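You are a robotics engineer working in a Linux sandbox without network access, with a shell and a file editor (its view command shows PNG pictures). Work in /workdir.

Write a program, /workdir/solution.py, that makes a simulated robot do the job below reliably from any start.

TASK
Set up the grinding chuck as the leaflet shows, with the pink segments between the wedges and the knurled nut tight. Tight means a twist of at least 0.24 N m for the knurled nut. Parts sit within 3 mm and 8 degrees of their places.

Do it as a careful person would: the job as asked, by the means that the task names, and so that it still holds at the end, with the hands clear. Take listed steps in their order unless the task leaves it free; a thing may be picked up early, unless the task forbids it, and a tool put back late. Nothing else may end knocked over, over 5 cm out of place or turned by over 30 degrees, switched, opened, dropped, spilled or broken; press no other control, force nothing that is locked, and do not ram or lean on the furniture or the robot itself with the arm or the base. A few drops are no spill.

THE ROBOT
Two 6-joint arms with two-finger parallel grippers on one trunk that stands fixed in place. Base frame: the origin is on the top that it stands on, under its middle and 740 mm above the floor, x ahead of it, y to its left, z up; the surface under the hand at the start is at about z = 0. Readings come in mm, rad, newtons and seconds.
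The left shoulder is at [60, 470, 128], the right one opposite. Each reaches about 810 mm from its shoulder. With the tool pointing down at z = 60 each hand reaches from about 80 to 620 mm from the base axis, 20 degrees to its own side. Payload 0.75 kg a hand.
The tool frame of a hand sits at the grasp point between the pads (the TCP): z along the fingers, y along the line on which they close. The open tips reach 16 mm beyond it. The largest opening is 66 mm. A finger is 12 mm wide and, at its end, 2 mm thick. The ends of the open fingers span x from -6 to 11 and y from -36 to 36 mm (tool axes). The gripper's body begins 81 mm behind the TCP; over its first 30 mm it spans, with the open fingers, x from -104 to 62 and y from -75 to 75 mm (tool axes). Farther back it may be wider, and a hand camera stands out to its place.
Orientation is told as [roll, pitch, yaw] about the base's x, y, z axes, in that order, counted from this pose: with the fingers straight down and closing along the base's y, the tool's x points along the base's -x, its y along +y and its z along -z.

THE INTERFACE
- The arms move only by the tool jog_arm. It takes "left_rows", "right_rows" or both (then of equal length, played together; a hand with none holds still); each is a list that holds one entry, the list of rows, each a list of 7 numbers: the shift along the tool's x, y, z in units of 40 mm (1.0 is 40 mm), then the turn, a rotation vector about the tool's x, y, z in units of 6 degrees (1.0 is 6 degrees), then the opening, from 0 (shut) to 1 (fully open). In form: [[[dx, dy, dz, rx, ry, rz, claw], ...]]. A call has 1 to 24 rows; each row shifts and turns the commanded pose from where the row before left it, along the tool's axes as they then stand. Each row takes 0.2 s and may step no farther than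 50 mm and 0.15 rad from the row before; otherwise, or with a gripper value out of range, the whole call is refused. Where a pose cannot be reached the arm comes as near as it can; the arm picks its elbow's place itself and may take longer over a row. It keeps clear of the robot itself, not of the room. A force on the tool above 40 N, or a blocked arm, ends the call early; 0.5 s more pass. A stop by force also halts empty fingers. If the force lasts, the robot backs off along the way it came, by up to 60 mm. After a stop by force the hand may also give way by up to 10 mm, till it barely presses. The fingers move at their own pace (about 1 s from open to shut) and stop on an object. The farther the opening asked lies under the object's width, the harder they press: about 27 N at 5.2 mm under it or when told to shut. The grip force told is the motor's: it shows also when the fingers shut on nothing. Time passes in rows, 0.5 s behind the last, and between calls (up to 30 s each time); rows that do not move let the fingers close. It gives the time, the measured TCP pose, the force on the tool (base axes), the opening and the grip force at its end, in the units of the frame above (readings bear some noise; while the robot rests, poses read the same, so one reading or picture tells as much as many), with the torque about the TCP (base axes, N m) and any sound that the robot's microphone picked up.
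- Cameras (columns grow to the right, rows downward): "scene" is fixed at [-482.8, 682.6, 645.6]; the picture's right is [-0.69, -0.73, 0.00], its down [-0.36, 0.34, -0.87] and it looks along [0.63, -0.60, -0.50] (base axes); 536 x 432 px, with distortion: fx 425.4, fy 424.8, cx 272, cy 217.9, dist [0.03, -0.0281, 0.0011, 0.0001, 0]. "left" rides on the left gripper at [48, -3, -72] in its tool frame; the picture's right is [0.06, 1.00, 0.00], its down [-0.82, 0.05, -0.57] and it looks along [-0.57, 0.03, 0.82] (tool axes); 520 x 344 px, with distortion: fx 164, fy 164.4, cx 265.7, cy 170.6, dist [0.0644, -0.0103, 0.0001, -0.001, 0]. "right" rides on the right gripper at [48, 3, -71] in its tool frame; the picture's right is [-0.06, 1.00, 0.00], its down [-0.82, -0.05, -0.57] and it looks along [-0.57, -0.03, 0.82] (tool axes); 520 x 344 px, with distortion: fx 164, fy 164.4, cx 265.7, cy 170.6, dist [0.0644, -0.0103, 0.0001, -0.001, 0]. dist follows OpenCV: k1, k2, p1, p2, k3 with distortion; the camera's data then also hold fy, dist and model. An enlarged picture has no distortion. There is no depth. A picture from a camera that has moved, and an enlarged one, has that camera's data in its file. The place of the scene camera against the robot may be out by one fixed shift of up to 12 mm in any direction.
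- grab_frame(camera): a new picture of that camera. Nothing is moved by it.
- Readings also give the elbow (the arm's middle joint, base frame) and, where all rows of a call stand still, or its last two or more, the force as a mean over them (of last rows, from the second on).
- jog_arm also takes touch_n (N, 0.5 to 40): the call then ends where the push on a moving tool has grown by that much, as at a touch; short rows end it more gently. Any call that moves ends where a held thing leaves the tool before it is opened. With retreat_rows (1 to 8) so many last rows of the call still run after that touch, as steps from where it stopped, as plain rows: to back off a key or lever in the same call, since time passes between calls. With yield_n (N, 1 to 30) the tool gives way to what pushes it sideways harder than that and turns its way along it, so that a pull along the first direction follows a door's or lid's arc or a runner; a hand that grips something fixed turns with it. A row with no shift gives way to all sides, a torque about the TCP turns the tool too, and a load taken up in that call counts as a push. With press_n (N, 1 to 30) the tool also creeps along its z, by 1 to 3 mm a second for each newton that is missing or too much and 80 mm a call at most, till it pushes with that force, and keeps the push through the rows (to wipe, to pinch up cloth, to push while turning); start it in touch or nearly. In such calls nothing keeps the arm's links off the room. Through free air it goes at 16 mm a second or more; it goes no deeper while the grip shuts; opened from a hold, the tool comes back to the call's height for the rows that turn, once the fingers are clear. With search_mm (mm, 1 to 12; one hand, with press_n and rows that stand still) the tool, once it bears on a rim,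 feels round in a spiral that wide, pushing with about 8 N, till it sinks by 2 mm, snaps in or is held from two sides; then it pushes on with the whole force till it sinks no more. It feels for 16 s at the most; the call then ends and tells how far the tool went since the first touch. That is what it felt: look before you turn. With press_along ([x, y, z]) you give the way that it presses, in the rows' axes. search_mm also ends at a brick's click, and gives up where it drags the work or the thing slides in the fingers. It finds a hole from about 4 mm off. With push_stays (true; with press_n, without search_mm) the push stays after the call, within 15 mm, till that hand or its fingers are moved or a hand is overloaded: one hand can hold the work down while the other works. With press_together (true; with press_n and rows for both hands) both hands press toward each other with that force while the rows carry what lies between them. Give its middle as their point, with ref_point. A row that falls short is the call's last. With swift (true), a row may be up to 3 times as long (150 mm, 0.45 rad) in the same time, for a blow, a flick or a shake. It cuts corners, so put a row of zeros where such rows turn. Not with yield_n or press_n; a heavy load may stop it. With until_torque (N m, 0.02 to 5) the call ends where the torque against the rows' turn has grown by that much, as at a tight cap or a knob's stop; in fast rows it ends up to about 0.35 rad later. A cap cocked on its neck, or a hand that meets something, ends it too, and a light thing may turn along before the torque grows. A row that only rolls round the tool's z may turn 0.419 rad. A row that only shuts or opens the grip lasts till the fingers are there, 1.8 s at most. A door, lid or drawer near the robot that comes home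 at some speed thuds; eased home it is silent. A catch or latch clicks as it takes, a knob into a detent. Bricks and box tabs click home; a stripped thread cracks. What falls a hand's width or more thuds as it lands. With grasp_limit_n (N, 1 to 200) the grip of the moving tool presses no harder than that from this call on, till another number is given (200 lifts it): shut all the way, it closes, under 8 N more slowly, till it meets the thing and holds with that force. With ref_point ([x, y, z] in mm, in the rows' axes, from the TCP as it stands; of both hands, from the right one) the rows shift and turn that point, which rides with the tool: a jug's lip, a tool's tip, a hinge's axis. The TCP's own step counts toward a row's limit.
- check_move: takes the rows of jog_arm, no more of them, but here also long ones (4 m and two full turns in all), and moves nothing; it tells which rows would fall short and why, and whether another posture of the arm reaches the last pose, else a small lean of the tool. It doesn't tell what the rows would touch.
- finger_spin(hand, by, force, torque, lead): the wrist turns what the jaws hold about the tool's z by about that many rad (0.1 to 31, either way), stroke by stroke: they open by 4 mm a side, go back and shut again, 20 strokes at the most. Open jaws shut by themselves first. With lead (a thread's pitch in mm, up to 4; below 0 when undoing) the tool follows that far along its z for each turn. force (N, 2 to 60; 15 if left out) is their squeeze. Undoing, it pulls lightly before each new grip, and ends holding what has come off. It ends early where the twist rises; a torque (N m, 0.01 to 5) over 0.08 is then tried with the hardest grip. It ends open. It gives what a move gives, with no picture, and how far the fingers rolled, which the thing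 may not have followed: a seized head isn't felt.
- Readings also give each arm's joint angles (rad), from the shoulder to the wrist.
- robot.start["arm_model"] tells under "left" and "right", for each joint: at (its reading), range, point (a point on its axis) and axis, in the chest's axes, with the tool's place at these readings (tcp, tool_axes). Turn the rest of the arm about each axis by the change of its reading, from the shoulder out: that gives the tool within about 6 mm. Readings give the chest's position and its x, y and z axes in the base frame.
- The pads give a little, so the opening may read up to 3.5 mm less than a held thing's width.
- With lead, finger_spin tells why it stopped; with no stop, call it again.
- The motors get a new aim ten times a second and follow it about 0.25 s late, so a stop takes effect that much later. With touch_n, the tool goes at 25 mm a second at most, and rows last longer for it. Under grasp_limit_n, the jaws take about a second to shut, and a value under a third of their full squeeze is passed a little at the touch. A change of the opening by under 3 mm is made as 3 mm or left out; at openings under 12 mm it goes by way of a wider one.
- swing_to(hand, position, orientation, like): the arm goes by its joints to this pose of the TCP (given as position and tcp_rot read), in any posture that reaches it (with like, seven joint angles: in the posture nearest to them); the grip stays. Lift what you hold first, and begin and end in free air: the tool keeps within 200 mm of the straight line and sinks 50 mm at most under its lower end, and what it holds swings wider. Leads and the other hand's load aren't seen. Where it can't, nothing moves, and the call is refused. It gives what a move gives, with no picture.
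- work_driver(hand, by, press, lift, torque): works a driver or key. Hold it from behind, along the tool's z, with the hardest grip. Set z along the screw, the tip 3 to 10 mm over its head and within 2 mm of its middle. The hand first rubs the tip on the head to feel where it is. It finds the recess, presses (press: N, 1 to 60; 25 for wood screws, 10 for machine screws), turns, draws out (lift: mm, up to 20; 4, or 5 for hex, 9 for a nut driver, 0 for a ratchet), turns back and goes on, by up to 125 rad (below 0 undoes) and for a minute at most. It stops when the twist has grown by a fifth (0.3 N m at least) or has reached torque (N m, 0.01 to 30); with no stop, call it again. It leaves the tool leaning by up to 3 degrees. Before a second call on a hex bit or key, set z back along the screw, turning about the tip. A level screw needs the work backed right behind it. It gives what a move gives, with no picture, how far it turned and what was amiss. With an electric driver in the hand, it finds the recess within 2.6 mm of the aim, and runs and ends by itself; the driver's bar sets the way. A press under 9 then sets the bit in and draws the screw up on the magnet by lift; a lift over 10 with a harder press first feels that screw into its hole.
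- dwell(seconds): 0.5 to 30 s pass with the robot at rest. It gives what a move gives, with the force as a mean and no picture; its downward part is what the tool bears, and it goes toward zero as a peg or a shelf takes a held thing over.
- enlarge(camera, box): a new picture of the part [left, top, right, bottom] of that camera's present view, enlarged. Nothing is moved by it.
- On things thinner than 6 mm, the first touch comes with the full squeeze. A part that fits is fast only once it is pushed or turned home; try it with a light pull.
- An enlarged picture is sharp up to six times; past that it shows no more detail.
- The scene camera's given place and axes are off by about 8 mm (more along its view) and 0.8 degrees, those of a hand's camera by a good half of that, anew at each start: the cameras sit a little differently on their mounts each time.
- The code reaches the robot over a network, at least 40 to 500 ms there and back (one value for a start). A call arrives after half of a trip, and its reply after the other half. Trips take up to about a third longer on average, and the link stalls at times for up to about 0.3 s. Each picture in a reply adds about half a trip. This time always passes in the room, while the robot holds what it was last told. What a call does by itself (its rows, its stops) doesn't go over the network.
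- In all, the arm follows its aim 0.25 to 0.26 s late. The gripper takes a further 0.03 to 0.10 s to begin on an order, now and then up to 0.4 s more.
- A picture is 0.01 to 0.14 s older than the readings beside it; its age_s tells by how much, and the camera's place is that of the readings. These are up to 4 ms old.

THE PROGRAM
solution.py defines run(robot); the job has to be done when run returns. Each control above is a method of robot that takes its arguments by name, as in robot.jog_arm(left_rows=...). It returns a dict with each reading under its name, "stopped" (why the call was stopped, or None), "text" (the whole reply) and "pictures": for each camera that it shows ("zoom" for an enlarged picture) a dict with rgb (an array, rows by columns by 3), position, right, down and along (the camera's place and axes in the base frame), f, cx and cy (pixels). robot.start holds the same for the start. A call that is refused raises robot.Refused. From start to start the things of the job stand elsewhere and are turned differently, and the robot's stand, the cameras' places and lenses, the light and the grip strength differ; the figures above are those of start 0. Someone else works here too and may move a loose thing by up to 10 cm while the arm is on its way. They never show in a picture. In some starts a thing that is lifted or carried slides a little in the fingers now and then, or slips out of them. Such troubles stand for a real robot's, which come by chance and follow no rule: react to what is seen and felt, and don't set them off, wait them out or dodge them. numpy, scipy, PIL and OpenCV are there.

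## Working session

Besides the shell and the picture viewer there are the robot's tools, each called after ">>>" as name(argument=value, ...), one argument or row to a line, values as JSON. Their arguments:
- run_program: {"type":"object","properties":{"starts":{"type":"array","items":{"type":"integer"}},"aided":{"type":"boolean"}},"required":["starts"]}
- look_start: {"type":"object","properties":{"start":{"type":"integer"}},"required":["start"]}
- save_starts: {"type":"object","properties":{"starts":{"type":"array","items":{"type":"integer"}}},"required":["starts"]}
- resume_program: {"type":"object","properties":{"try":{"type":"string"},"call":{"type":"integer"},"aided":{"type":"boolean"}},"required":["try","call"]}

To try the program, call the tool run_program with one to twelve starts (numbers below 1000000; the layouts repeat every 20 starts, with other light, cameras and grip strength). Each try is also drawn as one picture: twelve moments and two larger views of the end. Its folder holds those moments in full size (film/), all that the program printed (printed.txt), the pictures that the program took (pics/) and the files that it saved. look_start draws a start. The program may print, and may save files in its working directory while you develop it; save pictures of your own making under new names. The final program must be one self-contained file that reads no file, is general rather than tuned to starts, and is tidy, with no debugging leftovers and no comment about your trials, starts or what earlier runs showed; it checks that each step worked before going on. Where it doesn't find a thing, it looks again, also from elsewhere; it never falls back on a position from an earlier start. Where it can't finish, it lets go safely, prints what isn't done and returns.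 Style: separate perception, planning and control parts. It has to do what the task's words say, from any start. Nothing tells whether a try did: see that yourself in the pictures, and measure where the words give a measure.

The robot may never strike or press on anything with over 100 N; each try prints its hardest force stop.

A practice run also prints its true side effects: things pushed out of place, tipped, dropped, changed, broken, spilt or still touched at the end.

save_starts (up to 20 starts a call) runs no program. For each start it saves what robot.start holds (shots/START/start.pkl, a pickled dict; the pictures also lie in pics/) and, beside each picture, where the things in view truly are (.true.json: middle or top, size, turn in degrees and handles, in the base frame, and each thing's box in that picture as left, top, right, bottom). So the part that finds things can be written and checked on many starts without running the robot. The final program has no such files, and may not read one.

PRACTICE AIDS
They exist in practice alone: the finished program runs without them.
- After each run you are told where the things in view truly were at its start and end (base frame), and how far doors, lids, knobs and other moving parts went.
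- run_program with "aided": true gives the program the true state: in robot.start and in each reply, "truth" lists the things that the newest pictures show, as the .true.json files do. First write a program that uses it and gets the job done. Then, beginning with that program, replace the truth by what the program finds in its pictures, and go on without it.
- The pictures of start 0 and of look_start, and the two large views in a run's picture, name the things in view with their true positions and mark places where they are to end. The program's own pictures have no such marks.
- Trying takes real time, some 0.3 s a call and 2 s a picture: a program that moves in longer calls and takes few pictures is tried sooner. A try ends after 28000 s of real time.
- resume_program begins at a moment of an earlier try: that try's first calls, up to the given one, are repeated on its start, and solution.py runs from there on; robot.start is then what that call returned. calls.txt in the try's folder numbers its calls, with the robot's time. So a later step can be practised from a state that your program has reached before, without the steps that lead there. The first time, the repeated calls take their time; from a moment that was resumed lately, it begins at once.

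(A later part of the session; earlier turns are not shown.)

```bash
cd /workdir && ls && ls runs dev && cat dev/base.py && cat solution.py
```

```text
dev
mont.py
pics
runs
shots
solution.py
start0
v
dev:
__pycache__
an1.py
an2.py
ba.py
base.py
cal_004_start0.pkl
cal_004_start3.pkl
t1.py
t2.py
t3.py
t4.py
t5.py
t6.py
vis.py

runs:
002_start0
003_start0
004_start0
004_start3
005_start0
006_start0
006_start3
007_start0
import numpy as np, cv2, pickle
from scipy.spatial.transform import Rotation as Rot
R0=np.diag([-1.,1,-1])
J6=[0,1,3,4,5,6]
def pose(p,R=None):
    T=np.eye(4); T[:3,3]=p
    if R is not None: T[:3,:3]=R
    return T
def rot(rpy): return Rot.from_euler('xyz',rpy).as_matrix()@R0
def down(p,yaw,roll=0,pitch=0): return pose(p,Rot.from_euler('z',yaw,degrees=True).as_matrix()@rot(np.radians([roll,pitch,0])))
def expm(v): return cv2.Rodrigues(np.asarray(v,float))[0]
def logm(R): return Rot.from_matrix(R).as_rotvec()
def inv(T):
    return pose(-T[:3,:3].T@T[:3,3],T[:3,:3].T)
def ortho(R):
    u,_,vt=np.linalg.svd(R); return u@vt
class Kin:
    def __init__(s,start,side):
        m=start['arm_model'][side]; c=np.array([0,0,128.])
        s.q0=np.array(m['at'])[J6]; s.pts=np.array(m['point'])[J6]+c
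        s.ax=np.array(m['axis'])[J6]; s.ax/=np.linalg.norm(s.ax,axis=1)[:,None]
        s.T0=pose(np.array(m['tcp'])+c,ortho(np.array(m['tool_axes']).T)); s.range=np.array(m['range'])[J6]
    def chain(s,q):
        T=np.eye(4); P=[];A=[]
        for p,a,d in zip(s.pts,s.ax,q-s.q0):
            P.append(T[:3,:3]@p+T[:3,3]); A.append(T[:3,:3]@a)
            R=expm(a*d); T=T@pose(p-R@p,R)
        return T@s.T0,np.array(P),np.array(A)
    def fk(s,q): return s.chain(q)[0]
    def jac(s,q):
        T,P,A=s.chain(q); return T,np.vstack([np.cross(A,T[:3,3]-P).T,A.T])
    def ik(s,T,q):
        q=np.array(q,float)
        for _ in range(30):
            C,J=s.jac(q); e=np.r_[T[:3,3]-C[:3,3],logm(T[:3,:3]@C[:3,:3].T)]
            d=np.linalg.solve(J,e); d*=min(1,0.4/max(np.abs(d).max(),1e-9)); q+=d
            if np.abs(d).max()<1e-7: break
        return q
def read_pose(r,side): return pose(r[side+'_position'],rot(r[side+'_tcp_rot']))
def read_q(r,side): return np.array(r[side+'_joint angles'])[J6]
def cam_pose(pic): return pose(pic['position'],ortho(np.array([pic['right'],pic['down'],pic['along']]).T))
class Arm:
    def __init__(s,robot,side,log):
        s.r=robot; s.side=side; s.kin=Kin(robot.start,side); s.cmd=read_pose(robot.start,side); s.g=1.0; s.log=log; s.last=robot.start
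    def rows(s,T,step=30,ang=0.14):
        d=T[:3,3]-s.cmd[:3,3]; rv=logm(s.cmd[:3,:3].T@T[:3,:3])
        n=max(1,int(np.ceil(max(np.linalg.norm(d)/step,np.linalg.norm(rv)/ang))))
        out=[]; R=s.cmd[:3,:3]
        for i in range(n):
            out.append([float(x) for x in list(R.T@d/n/40)+list(np.degrees(rv/n)/6)+[s.g]])
            R=R@expm(rv/n)
        s.cmd=T.copy()
        return out
    def send(s,rows,**k):
        while rows:
            r=s.r.jog_arm(**{s.side+'_rows':[rows[:24]]},**k); rows=rows[24:]
            if r['stopped']: print('STOPPED',r['text']); break
        s.last=r
        s.log.append(dict(kind='move',side=s.side,cmd=s.cmd.copy(),r=r))
        return r
    def go(s,T,hold=0,step=30,**k):
        return s.send(s.rows(T,step)+[[0.]*6+[s.g]]*hold,**k)
    def shoot(s,boxes=(),full=True,tag=None):
        pics=[]
        if full: r=s.r.grab_frame(camera=s.side); pics.append(r['pictures'][s.side])
        for b in boxes: r=s.r.enlarge(camera=s.side,box=[int(x) for x in b]); pics.append(r['pictures']['zoom'])
        s.log.append(dict(kind='pics',side=s.side,pics=pics,r=s.last,cmd=s.cmd.copy(),tag=tag,truth=r.get('truth')))
        return pics
import sys; sys.path.insert(0,'/workdir/dev')
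from base import *
def run(robot):
    LOG=[dict(kind='start',r=robot.start)]
    arms={s:Arm(robot,s,LOG) for s in ('left','right')}
    for side,sg in (('left',1),('right',-1)):
        a=arms[side]; a.go(down([230,sg*400,230],-sg*30))
    a=arms['right']; a.g=0.5
    for yaw in(48,90,138,180):
        a.go(down([165,0,110],yaw),hold=3)
        r=robot.enlarge(camera='scene',box=[215,95,385,235]); LOG.append(dict(kind='pics',tag='hand',pics=[r['pictures']['zoom']],r=a.last))
    a.go(down([130,-150,130],90))
    keep=a.cmd.copy()
    for p in([-12,-88,18],[41,-68,18],[27,-79,28],[45,-332,28],[228,-381,28],[105,0,42],[-23,-192,28]):
        out=[]
        for yaw in range(-60,270,30):
            a.cmd=keep.copy()
            rows=[]
            for T in (down([130,-150,130],(yaw+90)/2),down([p[0],p[1],130],yaw),down(p,yaw)): rows+=a.rows(T,1000,10)
            try:
                r=robot.check_move(right_rows=[rows]); print(p,yaw,r['text'].replace('\n',' | ')[:330])
            except robot.Refused as e: print('refused',e)
    a.cmd=keep
    print(list(r))
    r=robot.swing_to(hand='right',position=[130,-150,130],orientation=[0,0,1.57]); print(r['text'])
    pickle.dump(LOG,open('log.pkl','wb'))
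```

```bash
cd /workdir && cat dev/vis.py && cat mont.py
```

```text
from base import *
from scipy.ndimage import gaussian_filter1d
def apply(T,X): return X@T[:3,:3].T+T[:3,3]
def unit(v): return v/np.maximum(np.linalg.norm(v,axis=-1,keepdims=True),1e-9)
def twist(d): return pose(d[:3],expm(d[3:]))
def untwist(T): return np.r_[T[:3,3],logm(T[:3,:3])]
def rotz(deg,p=(0,0,0)): return pose(p,expm([0,0,np.radians(deg)]))
def ring(outline,z): return np.c_[outline,np.full(len(outline),z)]
def lathe(profile,n=32,at=(0,0)):
    a=np.arange(n)*2*np.pi/n; c=np.c_[np.cos(a),np.sin(a)]
    return np.array([ring(c*r+at,z) for r,z in profile])
def inset(outline,d):
    e=unit(np.roll(outline,-1,0)-outline); n=np.c_[-e[:,1],e[:,0]]; m=np.roll(n,1,0)
    return outline+d*(n+m)/(1+(n*m).sum(1))[:,None]
def prism(outline,z0,z1,chamfer=0.,drop=None):
    mid=np.tile(outline.mean(0),(len(outline),1)); drop=chamfer if drop is None else drop
    top=[ring(outline,z1-drop),ring(inset(outline,chamfer),z1)] if chamfer else [ring(outline,z1)]
    foot=[ring(inset(outline,chamfer),z0),ring(outline,z0+drop)] if chamfer else [ring(outline,z0)]
    return np.array([ring(mid,z0)]+foot+top+[ring(mid,z1)])
class Shape:
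    def __init__(s,lofts,step,decals=()):
        V=[];F=[];E=[];N1=[];N2=[];G=[];base=0
        for g,L in enumerate(list(lofts)+list(decals)):
            K,N=L.shape[:2]; idx=base+np.arange(K*N).reshape(K,N); nxt=np.roll(idx,-1,1); Ln=np.roll(L,-1,1)
            nrm=unit(np.cross(Ln[1:]-L[:-1],L[1:]-Ln[:-1]))
            if g<len(lofts):
                F+=[np.stack([idx[:-1],nxt[:-1],nxt[1:]],-1).reshape(-1,3),np.stack([idx[:-1],nxt[1:],idx[1:]],-1).reshape(-1,3)]
            E+=[np.stack([idx[1:-1],nxt[1:-1]],-1).reshape(-1,2),np.stack([idx[:-1],idx[1:]],-1).reshape(-1,2)]
            N1+=[nrm[:-1].reshape(-1,3),nrm.reshape(-1,3)]; N2+=[nrm[1:].reshape(-1,3),np.roll(nrm,1,1).reshape(-1,3)]
            V.append(L.reshape(-1,3)); base+=K*N
        s.V=V=np.vstack(V); F=np.vstack(F); E=np.vstack(E); N1=np.vstack(N1); N2=np.vstack(N2)
        s.F=F[np.linalg.norm(np.cross(V[F[:,1]]-V[F[:,0]],V[F[:,2]]-V[F[:,0]]),axis=1)>1e-6]
        length=np.linalg.norm(V[E[:,1]]-V[E[:,0]],axis=1); cos=(N1*N2).sum(1)
        count=np.where((length>0.2)&(cos<0.9999),np.maximum(1,np.round(length/step)),0).astype(int)
        k=np.repeat(np.arange(len(E)),count); s.frac=np.concatenate([(np.arange(c)+.5)/c for c in count if c])[:,None]
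        s.E=E[k]; s.n1=N1[k]; s.n2=N2[k]; s.sharp=cos[k]<0.85; s.weight=np.minimum(1,length[k]/count[k]/step)
        s.points=s.sample(V); s.tangent=unit(V[s.E[:,1]]-V[s.E[:,0]]); s.tris=V[s.F]
    def sample(s,V): return V[s.E[:,0]]*(1-s.frac)+V[s.E[:,1]]*s.frac
    def facing(s,eye):
        d=eye-s.points; a=(d*s.n1).sum(1)>0; b=(d*s.n2).sum(1)>0
        return np.flatnonzero((a^b)|(a&s.sharp))
def hidden(X,tris,slack=2.0):
    if not len(tris) or not len(X): return np.zeros(len(X),bool)
    a,b,c=tris[:,0],tris[:,1],tris[:,2]; M=np.stack([np.cross(b,c),np.cross(c,a),np.cross(a,b)],0)
    det=(M[0]*a).sum(1); front=det<-1e-6; M=(M[:,front]/det[front,None]).astype(np.float32)
    Y=(X*(1-slack/np.linalg.norm(X,axis=1))[:,None]).astype(np.float32)
    u,v,w=Y@M[0].T,Y@M[1].T,Y@M[2].T
    return ((u>=0)&(v>=0)&(w>=0)&(u+v+w>1)).any(1)
class View:
    def __init__(s,pic):
        s.rgb=pic['rgb']; s.f=np.array([pic['f'],pic.get('fy',pic['f'])]); s.c=np.array([pic['cx'],pic['cy']],float)+View.OFF
        s.dist=pic.get('dist'); s.size=np.array(s.rgb.shape[1::-1]); s.read=cam_pose(pic)
        l=np.log(s.rgb.astype(np.float32)+20)
        s.img=np.dstack([l.mean(2),1.2*(l[...,0]-l[...,2]),1.2*(l[...,0]+l[...,2]-2*l[...,1])/1.7]).astype(np.float32)
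    OFF=-0.5
    def project(s,X):
        u=X[...,:2]/np.maximum(X[...,2:],1.)
        if s.dist is not None:
            r2=np.minimum((u*u).sum(-1,keepdims=True),4.5); u=u*(1+s.dist[0]*r2+s.dist[1]*r2*r2)
        return u*s.f+s.c
    def inside(s,u,m=3): return ((u>m)&(u<s.size-1-m)).all(-1)
    def at(s,u):
        u=u.astype(np.float32); return cv2.remap(s.img,u[...,0],u[...,1],cv2.INTER_LINEAR,borderMode=cv2.BORDER_REPLICATE)
    def edges(s,u,t,reach,blur,keep=5):
        n=np.c_[-t[:,1],t[:,0]]; r=int(np.ceil(reach+2*blur+1)); d=np.arange(-r,r+1.)
        grid=u[:,None]+d[None,:,None]*n[:,None]
        prof=sum(s.at(grid+k*max(1,blur*0.8)*t[:,None]) for k in(-2,-1,0,1,2))/5
        g=np.linalg.norm(gaussian_filter1d(prof,blur,axis=1,order=1,mode='nearest'),axis=2)*np.sqrt(blur*blur+0.6)*2.5
        g*=s.inside(grid,1)
        a,b,c=g[:,:-2],g[:,1:-1],g[:,2:]
        peak=np.where((b>a)&(b>=c)&(a>0)&(c>0)&(np.abs(d[1:-1])<=reach),b,0)
        best=np.argsort(-peak,1)[:,:keep]; take=lambda x:np.take_along_axis(x,best,1)
        off=d[1:-1][best]+0.5*(take(a)-take(c))/np.minimum(take(a)-2*take(b)+take(c),-1e-9)*(take(peak)>0)
        return n,off,take(peak)
def measure(views,shape,T,occ,reach,blur,sel=None):
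    """reach and blur in radians"""
    k=shape.facing(inv(T)[:3,3]) if sel is None else sel
    X=apply(T,shape.points[k])
    if sel is None:
        seen=np.any([v.inside(v.project(X)) for v in views],0)&(X[:,2]>10); k,X=k[seen],X[seen]
        free=~hidden(X,np.vstack([apply(T,shape.tris),occ]) if len(occ) else apply(T,shape.tris)); k,X=k[free],X[free]
    out=[]; left=np.ones(len(k),bool)
    for v in sorted(views,key=lambda v:-v.f[0]):
        u=v.project(X); m=left&v.inside(u,4); left&=~m
        if not m.any(): continue
        tt=v.project(X[m]+0.1*shape.tangent[k[m]]@T[:3,:3].T)-u[m]
        n,off,g=v.edges(u[m],unit(tt),max(3,reach*v.f[0]),max(0.8,blur*v.f[0]))
        w=shape.weight[k[m]]*np.minimum(1,np.linalg.norm(tt,axis=1)/(0.1*v.f[0]/X[m,2])*1.3)
        out.append((v,k[m],n,(u[m]*n).sum(1)[:,None]+off,g*g/(g*g+0.06**2)*(g/(g+0.1))**0.5,w))
    return k,out
def assign(res,trust,sigma):
    p=trust*np.exp(-0.5*(res/sigma)**2); tot=p.sum(1)
    return (p*res).sum(1)/(tot+1e-12),tot/(tot+0.15),p.max(1)
def fit(views,shape,T,sig,occ=(),scales=(8,4,2,1),prior=None,iters=5):
    """scales in mrad"""
    prior=T if prior is None else prior; P=np.diag(1/np.r_[sig[:3],np.radians(sig[3:])]**2); sel=None; H=P; score=0
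    for i,sc in enumerate(scales):
        sc=sc*1e-3
        k,obs=measure(views,shape,T,occ,3.5*sc,0.35*sc)
        if not obs: return T,0,0,P
        for it in range(iters):
            H=P.copy(); b=P@untwist(inv(T)@prior); score=0; total=0
            for v,kk,n,pos,trust,w in obs:
                Xo=shape.points[kk]; X=apply(T,Xo); d=(v.project(X)*n).sum(1)
                g=np.stack([((v.project(X+0.01*T[:3,j])*n).sum(1)-d)/0.01 for j in range(3)],1); J=np.c_[g,np.cross(Xo,g)]
                sigma=max(0.7,sc*v.f[0]); r,conf,best=assign(pos-d[:,None],trust,sigma)
                W=conf*w/(2*sigma)**2; H+=(J*W[:,None]).T@J; b+=J.T@(W*r); score+=(best*w).sum(); total+=w.sum()
            T=T@twist(1.3*np.linalg.solve(H,b))
    return T,score/total,total,H
def draw(view,shape,T,occ=(),img=None,color=(0,255,0),scale=1,gamma=0.7):
    if img is None: img=cv2.resize((255*(view.rgb[...,::-1]/255.)**gamma).astype(np.uint8),None,fx=scale,fy=scale,interpolation=cv2.INTER_CUBIC)
    k,_=measure([view],shape,T,occ,0.003,0.001)
    for u in (view.project(apply(T,shape.points[k]))+0.5)*scale-0.5: cv2.circle(img,tuple(np.round(u*16).astype(int).tolist()),8,color,-1,cv2.LINE_AA,4)
    return img
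def chuck_lofts(p):
    body=lathe([(0,0),(p['R'],0),(p['R'],p['zr']-p['c1']),(p['R']-p['c1'],p['zr']),(p['Ri']+p['c2'],p['zr']),(p['Ri'],p['zr']-p['c2']),(p['Ri'],p['zf']),(p['Rp'],p['zf']),(p['Rp'],p['zp']-p['c3']),(p['Rp']-p['c3'],p['zp']),(0,p["zp"])],48)
    pins=[lathe([(p['rp'],p['zf']),(p['rp'],p['zt']-p['ct']),(p['rt'],p['zt']),(0,p['zt'])],16,p['Rc']*np.array([np.cos(a),np.sin(a)])) for a in np.radians(30+60*np.arange(6))]
    stud=lathe([(p['rs'],p['zp']),(p['rs'],p['zs']-p['cs']),(p['rst'],p['zs']),(0,p['zs'])],16)
    return [body,stud]+pins
CH=dict(R=78,zr=23,c1=.6,Ri=70.5,c2=1.5,zf=13,Rp=48.5,zp=23,c3=1.5,rp=3.05,zt=28,ct=1.7,rt=2.15,Rc=60,rs=4.9,zs=67.3,cs=1.9,rst=4.05)
def finger_tris(gap,grow=0):
    out=[]
    for sg in (1,-1):
        rect=lambda x0,x1,y0,y1,z:ring(np.array([[x0,y0],[x1,y0],[x1,y1],[x0,y1]])*[1,sg]+[0,sg*gap/2],z)[::sg]
        for a,b in [((-22,22+grow,-grow,40,-62),(-7-grow,10+grow,-grow,3+grow,16+grow)),((-22,36+grow,2-grow,32,-62),(-22,30+grow,2-grow,30,-38))]:
            A,B=rect(*a),rect(*b)
            L=np.array([np.tile(A.mean(0),(4,1)),A,B,np.tile(B.mean(0),(4,1))]); out.append(Shape([L],100).tris)
    return np.vstack(out)
def sector(p,n=6):
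    y=np.linspace(-p['wo'],p['wo'],n+1)
    return np.vstack([[p['xi'],-p['wi']],np.c_[p['xo']-p['sag']*(y/p['wo'])**2,y],[p['xi'],p['wi']]])
WE=dict(xi=-10.48,wi=10.87,wo=15,xo=9.97,sag=1.62,h=22,c=1.2,d=1.2,rh=3.35,rc=4.56,dc=1.2)
def wedge_lofts(p):
    return [prism(sector(p),0,p['h'],p['c'],p['d'])],[lathe([(p['rc']+1,p['h']),(p['rc'],p['h']),(p['rh'],p['h']-p['dc']),(p['rh'],p['h']-p['dc']-.1)],20)]
SE=dict(xi=-10.5,wi=15.1,wo=20.4,xo=9.9,sag=3.0,h=64,c=1.8,d=1.8)
def seg_lofts(p): return [prism(sector(p,8),0,p['h'],p['c'],p['d'])]
NU=dict(R=16,h=15,c=.6,r=5.35,c2=1,cb=.2)
WA=dict(R=12,h=8,c=.6,r=5.6,c2=1,cb=.2)
def ring_lofts(p):
    R,h,c,r,c2=p['R'],p['h'],p['c'],p['r'],p['c2']
    return [lathe([(r,h/2),(r,c2),(r+c2,0),(R-c,0),(R,c),(R,h-c),(R-c,h),(r+c2,h),(r,h-c2),(r,h/2)],32)]
ST=dict(L=66,w=8.05,t=4,k=4,Rd=32,td=6.1,Rh=15,h=16,c=.6,r=5.5,c2=1)
def star_lofts(p):
    L,w,k=p['L'],p['w'],p['k']; Rd=p['Rd']; a0=np.arcsin(w/Rd); pts=[]
    for i in range(6):
        arm=[[L-k,-w],[L,-w+k],[L,w-k],[L-k,w]]+[[Rd*np.cos(a),Rd*np.sin(a)] for a in np.linspace(a0,np.pi/3-a0,5)]
        pts.append(np.array(arm)@expm([0,0,i*np.pi/3])[:2,:2].T)
    Rh,h,c,r,c2=p['Rh'],p['h'],p['c'],p['r'],p['c2']
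    return [prism(np.vstack(pts),0,p['t']),lathe([(Rh+1,p['t']),(Rh,p['t']),(Rh,h-c),(Rh-c,h),(r+c2,h),(r,h-c2),(r,p['t'])],32)]
class Outline(Shape):
    def __init__(s,lines,step):
        s.V=V=np.vstack(lines); E=[]; b=0
        for l in lines: E+=[(b+i,b+i+1) for i in range(len(l)-1)]; b+=len(l)
        E=np.array(E); count=np.maximum(1,np.round(np.linalg.norm(V[E[:,1]]-V[E[:,0]],axis=1)/step)).astype(int)
        k=np.repeat(np.arange(len(E)),count); s.frac=np.concatenate([(np.arange(c)+.5)/c for c in count])[:,None]
        s.E=E[k]; s.weight=np.ones(len(k)); s.points=s.sample(V); s.tangent=unit(V[s.E[:,1]]-V[s.E[:,0]]); s.tris=np.zeros((0,3,3))
    def facing(s,eye): return np.arange(len(s.points))
import sys, cv2, numpy as np
def mont(files, out, cols=2, scale=1.0, gamma=1.0, label=True):
    ims=[]
    for f in files:
        im=cv2.imread(f) if isinstance(f,str) else f
        if gamma!=1.0: im=(255*(im/255.)**gamma).astype(np.uint8)
        im=cv2.resize(im,None,fx=scale,fy=scale,interpolation=cv2.INTER_CUBIC if scale>1 else cv2.INTER_AREA)
        if label and isinstance(f,str): cv2.putText(im,f.split('/')[-1][:-4],(3,12),0,0.45,(0,255,255),1)
        ims.append(im)
    h=max(i.shape[0] for i in ims); w=max(i.shape[1] for i in ims)
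    rows=(len(ims)+cols-1)//cols
    M=np.zeros((rows*h,cols*w,3),np.uint8)
    for k,i in enumerate(ims):
        M[(k//cols)*h:(k//cols)*h+i.shape[0],(k%cols)*w:(k%cols)*w+i.shape[1]]=i
    cv2.imwrite(out,M)
if __name__=='__main__':
    mont(sys.argv[5:],sys.argv[1],int(sys.argv[2]),float(sys.argv[3]),float(sys.argv[4]))
```

```bash
cd /workdir && cut -c1-260 runs/007_start0/printed.txt | head -80; ls runs/007_start0/pics
```

```text
[-12, -88, 18] -60 every row is in reach
[-12, -88, 18] -30 right hand would fall short: row 3 (row 3: the arm would meet the robot's body; short by 17.0 mm and 0.0 rad; no clear posture reaches the last pose from here; it does with the tool turned by [0.244, 0.07, 0.0] rad about the base axes)
[-12, -88, 18] 0 right hand would fall short: row 2, 3 (row 2: the arm would meet the robot's body; short by 5.0 mm and 0.035 rad; no clear posture reaches the last pose from here; it does with the tool turned by [0.192, 0.192, 0.0] rad about the base axes)
[-12, -88, 18] 30 right hand would fall short: row 2, 3 (row 2: the arm would meet the robot's body; short by 8.0 mm and 0.035 rad; no clear posture reaches the last pose from here; it does with the tool turned by [0.227, 0.14, 0.0] rad about the base axes)
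[-12, -88, 18] 60 right hand would fall short: row 3 (row 3: the arm would meet the robot's body; short by 5.0 mm and 0.0 rad; no clear posture reaches the last pose from here; it does with the tool turned by [-0.07, 0.244, 0.0] rad about the base axes)
[-12, -88, 18] 90 right hand would fall short: row 2, 3 (row 2: the arm would meet the robot's body; short by 13.0 mm and 0.0 rad; no clear posture reaches the last pose from here; it does with the tool turned by [0.0, -0.524, 0.0] rad about the base axes)
[-12, -88, 18] 120 right hand would fall short: row 2, 3 (row 2: the arm would meet the robot's body; short by 46.0 mm and 0.087 rad; no clear posture reaches the last pose from here; it does with the tool turned by [0.14, -0.227, 0.0] rad about the base axes)
[-12, -88, 18] 150 right hand would fall short: row 3 (row 3: the arm would meet the robot's body; short by 14.0 mm and 0.0 rad; no clear posture reaches the last pose from here; it does with the tool turned by [0.227, -0.122, 0.0] rad about the base axes)
[-12, -88, 18] 180 right hand would fall short: row 2, 3 (row 2: the arm would meet the robot's body; short by 4.0 mm and 0.017 rad; no clear posture reaches the last pose from here; it does with the tool turned by [0.262, 0.0, 0.0] rad about the base axes)
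[-12, -88, 18] 210 right hand would fall short: row 2, 3 (row 2: the arm would meet the robot's body; short by 7.0 mm and 0.052 rad; no clear posture reaches the last pose from here; it does with the tool turned by [0.227, 0.14, 0.0] rad about the base axes)
[-12, -88, 18] 240 every row is in reach
[41, -68, 18] -60 right hand would fall short: row 3 (row 3: the arm would meet the robot's body; short by 12.0 mm and 0.0 rad; no clear posture reaches the last pose from here; it does with the tool turned by [0.07, 0.244, 0.0] rad about the base axes)
[41, -68, 18] -30 right hand would fall short: row 3 (row 3: the arm would meet the robot's body; short by 9.0 mm and 0.0 rad; no clear posture reaches the last pose from here; it does with the tool turned by [-0.07, 0.244, 0.0] rad about the base axes)
[41, -68, 18] 0 right hand would fall short: row 3 (row 3: the arm would meet the robot's body; short by 33.0 mm and 0.0 rad; no clear posture reaches the last pose from here; it does with the tool turned by [0.367, 0.367, 0.0] rad about the base axes)
[41, -68, 18] 30 right hand would fall short: row 3 (row 3: the arm would meet the robot's body; short by 83.0 mm and 0.0 rad; no clear posture reaches the last pose from here; it does with the tool turned by [0.14, 0.506, 0.0] rad about the base axes)
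[41, -68, 18] 60 right hand would fall short: row 3 (row 3: the arm would meet the robot's body; short by 74.0 mm and 0.0 rad; no clear posture reaches the last pose from here; it does with the tool turned by [0.262, 0.454, 0.0] rad about the base axes)
[41, -68, 18] 90 right hand would fall short: row 3 (row 3: the arm would meet the robot's body; short by 9.0 mm and 0.0 rad; no clear posture reaches the last pose from here; it does with the tool turned by [0.0, 0.262, 0.0] rad about the base axes)
[41, -68, 18] 120 right hand would fall short: row 2, 3 (row 2: the arm would meet the robot's body; short by 5.0 mm and 0.017 rad; no clear posture reaches the last pose from here; it does with the tool turned by [0.262, -0.454, 0.0] rad about the base axes)
[41, -68, 18] 150 right hand would fall short: row 2, 3 (row 2: the arm would meet the robot's body; short by 22.0 mm and 0.087 rad; no clear posture reaches the last pose from here; it does with the tool turned by [0.227, -0.122, 0.0] rad about the base axes)
[41, -68, 18] 180 right hand would fall short: row 3 (row 3: the arm would meet the robot's body; short by 33.0 mm and 0.0 rad; no clear posture reaches the last pose from here; it does with the tool turned by [0.524, 0.0, 0.0] rad about the base axes)
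[41, -68, 18] 210 right hand would fall short: row 3 (row 3: the arm would meet the robot's body; short by 86.0 mm and 0.0 rad; no clear posture reaches the last pose from here; it does with the tool turned by [0.454, 0.262, 0.0] rad about the base axes)
[41, -68, 18] 240 right hand would fall short: row 3 (row 3: the arm would meet the robot's body; short by 76.0 mm and 0.0 rad; no clear posture reaches the last pose from here; it does with the tool turned by [0.262, 0.454, 0.0] rad about the base axes)
[27, -79, 28] -60 every row is in reach
[27, -79, 28] -30 right hand would fall short: row 3 (row 3: the arm would meet the robot's body; short by 7.0 mm and 0.0 rad; no clear posture reaches the last pose from here; it does with the tool turned by [-0.07, 0.244, 0.0] rad about the base axes)
[27, -79, 28] 0 right hand would fall short: row 3 (row 3: the arm would meet the robot's body; short by 17.0 mm and 0.0 rad; no clear posture reaches the last pose from here; it does with the tool turned by [0.192, 0.192, 0.0] rad about the base axes)
[27, -79, 28] 30 right hand would fall short: row 3 (row 3: the arm would meet the robot's body; short by 72.0 mm and 0.0 rad; no clear posture reaches the last pose from here; it does with the tool turned by [0.07, 0.244, 0.0] rad about the base axes)
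[27, -79, 28] 60 right hand would fall short: row 3 (row 3: the arm would meet the robot's body; short by 8.0 mm and 0.0 rad; no clear posture reaches the last pose from here; it does with the tool turned by [0.122, 0.227, 0.0] rad about the base axes)
[27, -79, 28] 90 right hand would fall short: row 3 (row 3: the arm would meet the robot's body; short by 11.0 mm and 0.0 rad; no clear posture reaches the last pose from here; it does with the tool turned by [-0.192, 0.192, 0.0] rad about the base axes)
[27, -79, 28] 120 right hand would fall short: row 2, 3 (row 2: the arm would meet the robot's body; short by 16.0 mm and 0.035 rad; no clear posture reaches the last pose from here; it does with the tool turned by [0.262, -0.454, 0.0] rad about the base axes)
[27, -79, 28] 150 right hand would fall short: row 2, 3 (row 2: the arm would meet the robot's body; short by 26.0 mm and 0.105 rad; another posture of the arm reaches the last pose)
[27, -79, 28] 180 right hand would fall short: row 3 (row 3: the arm would meet the robot's body; short by 17.0 mm and 0.0 rad; no clear posture reaches the last pose from here; it does with the tool turned by [0.262, 0.0, 0.0] rad about the base axes)
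[27, -79, 28] 210 right hand would fall short: row 3 (row 3: the arm would meet the robot's body; short by 77.0 mm and 0.0 rad; no clear posture reaches the last pose from here; it does with the tool turned by [0.227, 0.14, 0.0] rad about the base axes)
[27, -79, 28] 240 right hand would fall short: row 3 (row 3: the arm would meet the robot's body; short by 8.0 mm and 0.0 rad; no clear posture reaches the last pose from here; it does with the tool turned by [0.122, 0.227, 0.0] rad about the base axes)
[45, -332, 28] -60 right hand would fall short: row 3 (row 3: the arm would meet the robot's body; short by 43.0 mm and 0.0 rad; no clear posture reaches the last pose from here; it does with the tool turned by [-0.14, -0.506, 0.0] rad about the base axes)
[45, -332, 28] -30 right hand would fall short: row 3 (row 3: the arm would meet the robot's body; short by 53.0 mm and 0.0 rad; no clear posture reaches the last pose from here; it does with the tool turned by [-0.454, 0.262, 0.0] rad about the base axes)
[45, -332, 28] 0 right hand would fall short: row 3 (row 3: the arm would meet the robot's body; short by 55.0 mm and 0.0 rad; no clear posture reaches the last pose from here; it does with the tool turned by [-0.524, 0.0, 0.0] rad about the base axes)
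[45, -332, 28] 30 right hand would fall short: row 3 (row 3: the arm would meet the robot's body; short by 61.0 mm and 0.0 rad; no clear posture reaches the last pose from here; it does with the tool turned by [-0.454, -0.262, 0.0] rad about the base axes)
[45, -332, 28] 60 right hand would fall short: row 3 (row 3: the arm would meet the robot's body; short by 32.0 mm and 0.0 rad; no clear posture reaches the last pose from here; it does with the tool turned by [-0.244, -0.07, 0.0] rad about the base axes)
[45, -332, 28] 90 every row is in reach
[45, -332, 28] 120 right hand would fall short: row 3 (row 3: the arm would meet the robot's body; short by 44.0 mm and 0.0 rad; no clear posture reaches the last pose from here; it does with the tool turned by [-0.454, -0.262, 0.0] rad about the base axes)
[45, -332, 28] 150 right hand would fall short: row 3 (row 3: the arm would meet the robot's body; short by 62.0 mm and 0.0 rad; no clear posture reaches the last pose from here; it does with the tool turned by [-0.506, -0.14, 0.0] rad about the base axes)
[45, -332, 28] 180 right hand would fall short: row 3 (row 3: the arm would meet the robot's body; short by 55.0 mm and 0.0 rad; no clear posture reaches the last pose from here; it does with the tool turned by [-0.367, -0.367, 0.0] rad about the base axes)
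[45, -332, 28] 210 right hand would fall short: row 3 (row 3: the arm would meet the robot's body; short by 52.0 mm and 0.0 rad; no clear posture reaches the last pose from here; it does with the tool turned by [-0.454, -0.262, 0.0] rad about the base axes)
[45, -332, 28] 240 right hand would fall short: row 3 (row 3: the arm would meet the robot's body; short by 34.0 mm and 0.0 rad; no clear posture reaches the last pose from here; it does with the tool turned by [-0.244, -0.07, 0.0] rad about the base axes)
[228, -381, 28] -60 every row is in reach
[228, -381, 28] -30 every row is in reach
[228, -381, 28] 0 every row is in reach
[228, -381, 28] 30 every row is in reach
[228, -381, 28] 60 every row is in reach
[228, -381, 28] 90 every row is in reach
[228, -381, 28] 120 every row is in reach
[228, -381, 28] 150 every row is in reach
[228, -381, 28] 180 every row is in reach
[228, -381, 28] 210 right hand would fall short: row 2, 3 (row 2: joint 6 at its end (1 is at the shoulder); short by 12.0 mm and 0.052 rad; no clear posture reaches the last pose from here; it does with the tool turned by [0.227, 0.14, 0.0] rad about the base
[228, -381, 28] 240 right hand would fall short: row 2, 3 (row 2: joint 6 at its end (1 is at the shoulder); short by 62.0 mm and 0.332 rad; another posture of the arm reaches the last pose)
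[105, 0, 42] -60 every row is in reach
[105, 0, 42] -30 every row is in reach
[105, 0, 42] 0 every row is in reach
[105, 0, 42] 30 every row is in reach
[105, 0, 42] 60 every row is in reach
[105, 0, 42] 90 every row is in reach
[105, 0, 42] 120 every row is in reach
[105, 0, 42] 150 every row is in reach
[105, 0, 42] 180 right hand would fall short: row 3 (row 3: the arm would meet the robot's body; short by 20.0 mm and 0.0 rad; no clear posture reaches the last pose from here; it does with the tool turned by [-0.192, 0.192, 0.0] rad about the base axes)
[105, 0, 42] 210 every row is in reach
[105, 0, 42] 240 every row is in reach
[-23, -192, 28] -60 every row is in reach
[-23, -192, 28] -30 every row is in reach
[-23, -192, 28] 0 every row is in reach
[-23, -192, 28] 30 every row is in reach
[-23, -192, 28] 60 every row is in reach
[-23, -192, 28] 90 every row is in reach
[-23, -192, 28] 120 every row is in reach
[-23, -192, 28] 150 every row is in reach
[-23, -192, 28] 180 every row is in reach
[-23, -192, 28] 210 every row is in reach
[-23, -192, 28] 240 every row is in reach
['stopped', 'text', 'every row is in reach', 'truth', 'pictures']
time_s: 23.5
left_position: [230.4, 400.9, 229.4]
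000_left.json
000_left.png
000_right.json
000_right.png
000_scene.json
000_scene.png
005_zoom.json
005_zoom.png
007_zoom.json
007_zoom.png
009_zoom.json
009_zoom.png
012_zoom.json
012_zoom.png
```

```bash
cd /workdir && python3 mont.py v/body.png 2 1.5 0.8 runs/007_start0/pics/005_zoom.png runs/007_start0/pics/007_zoom.png runs/007_start0/pics/009_zoom.png runs/007_start0/pics/012_zoom.png
```

```text
(no output)
```

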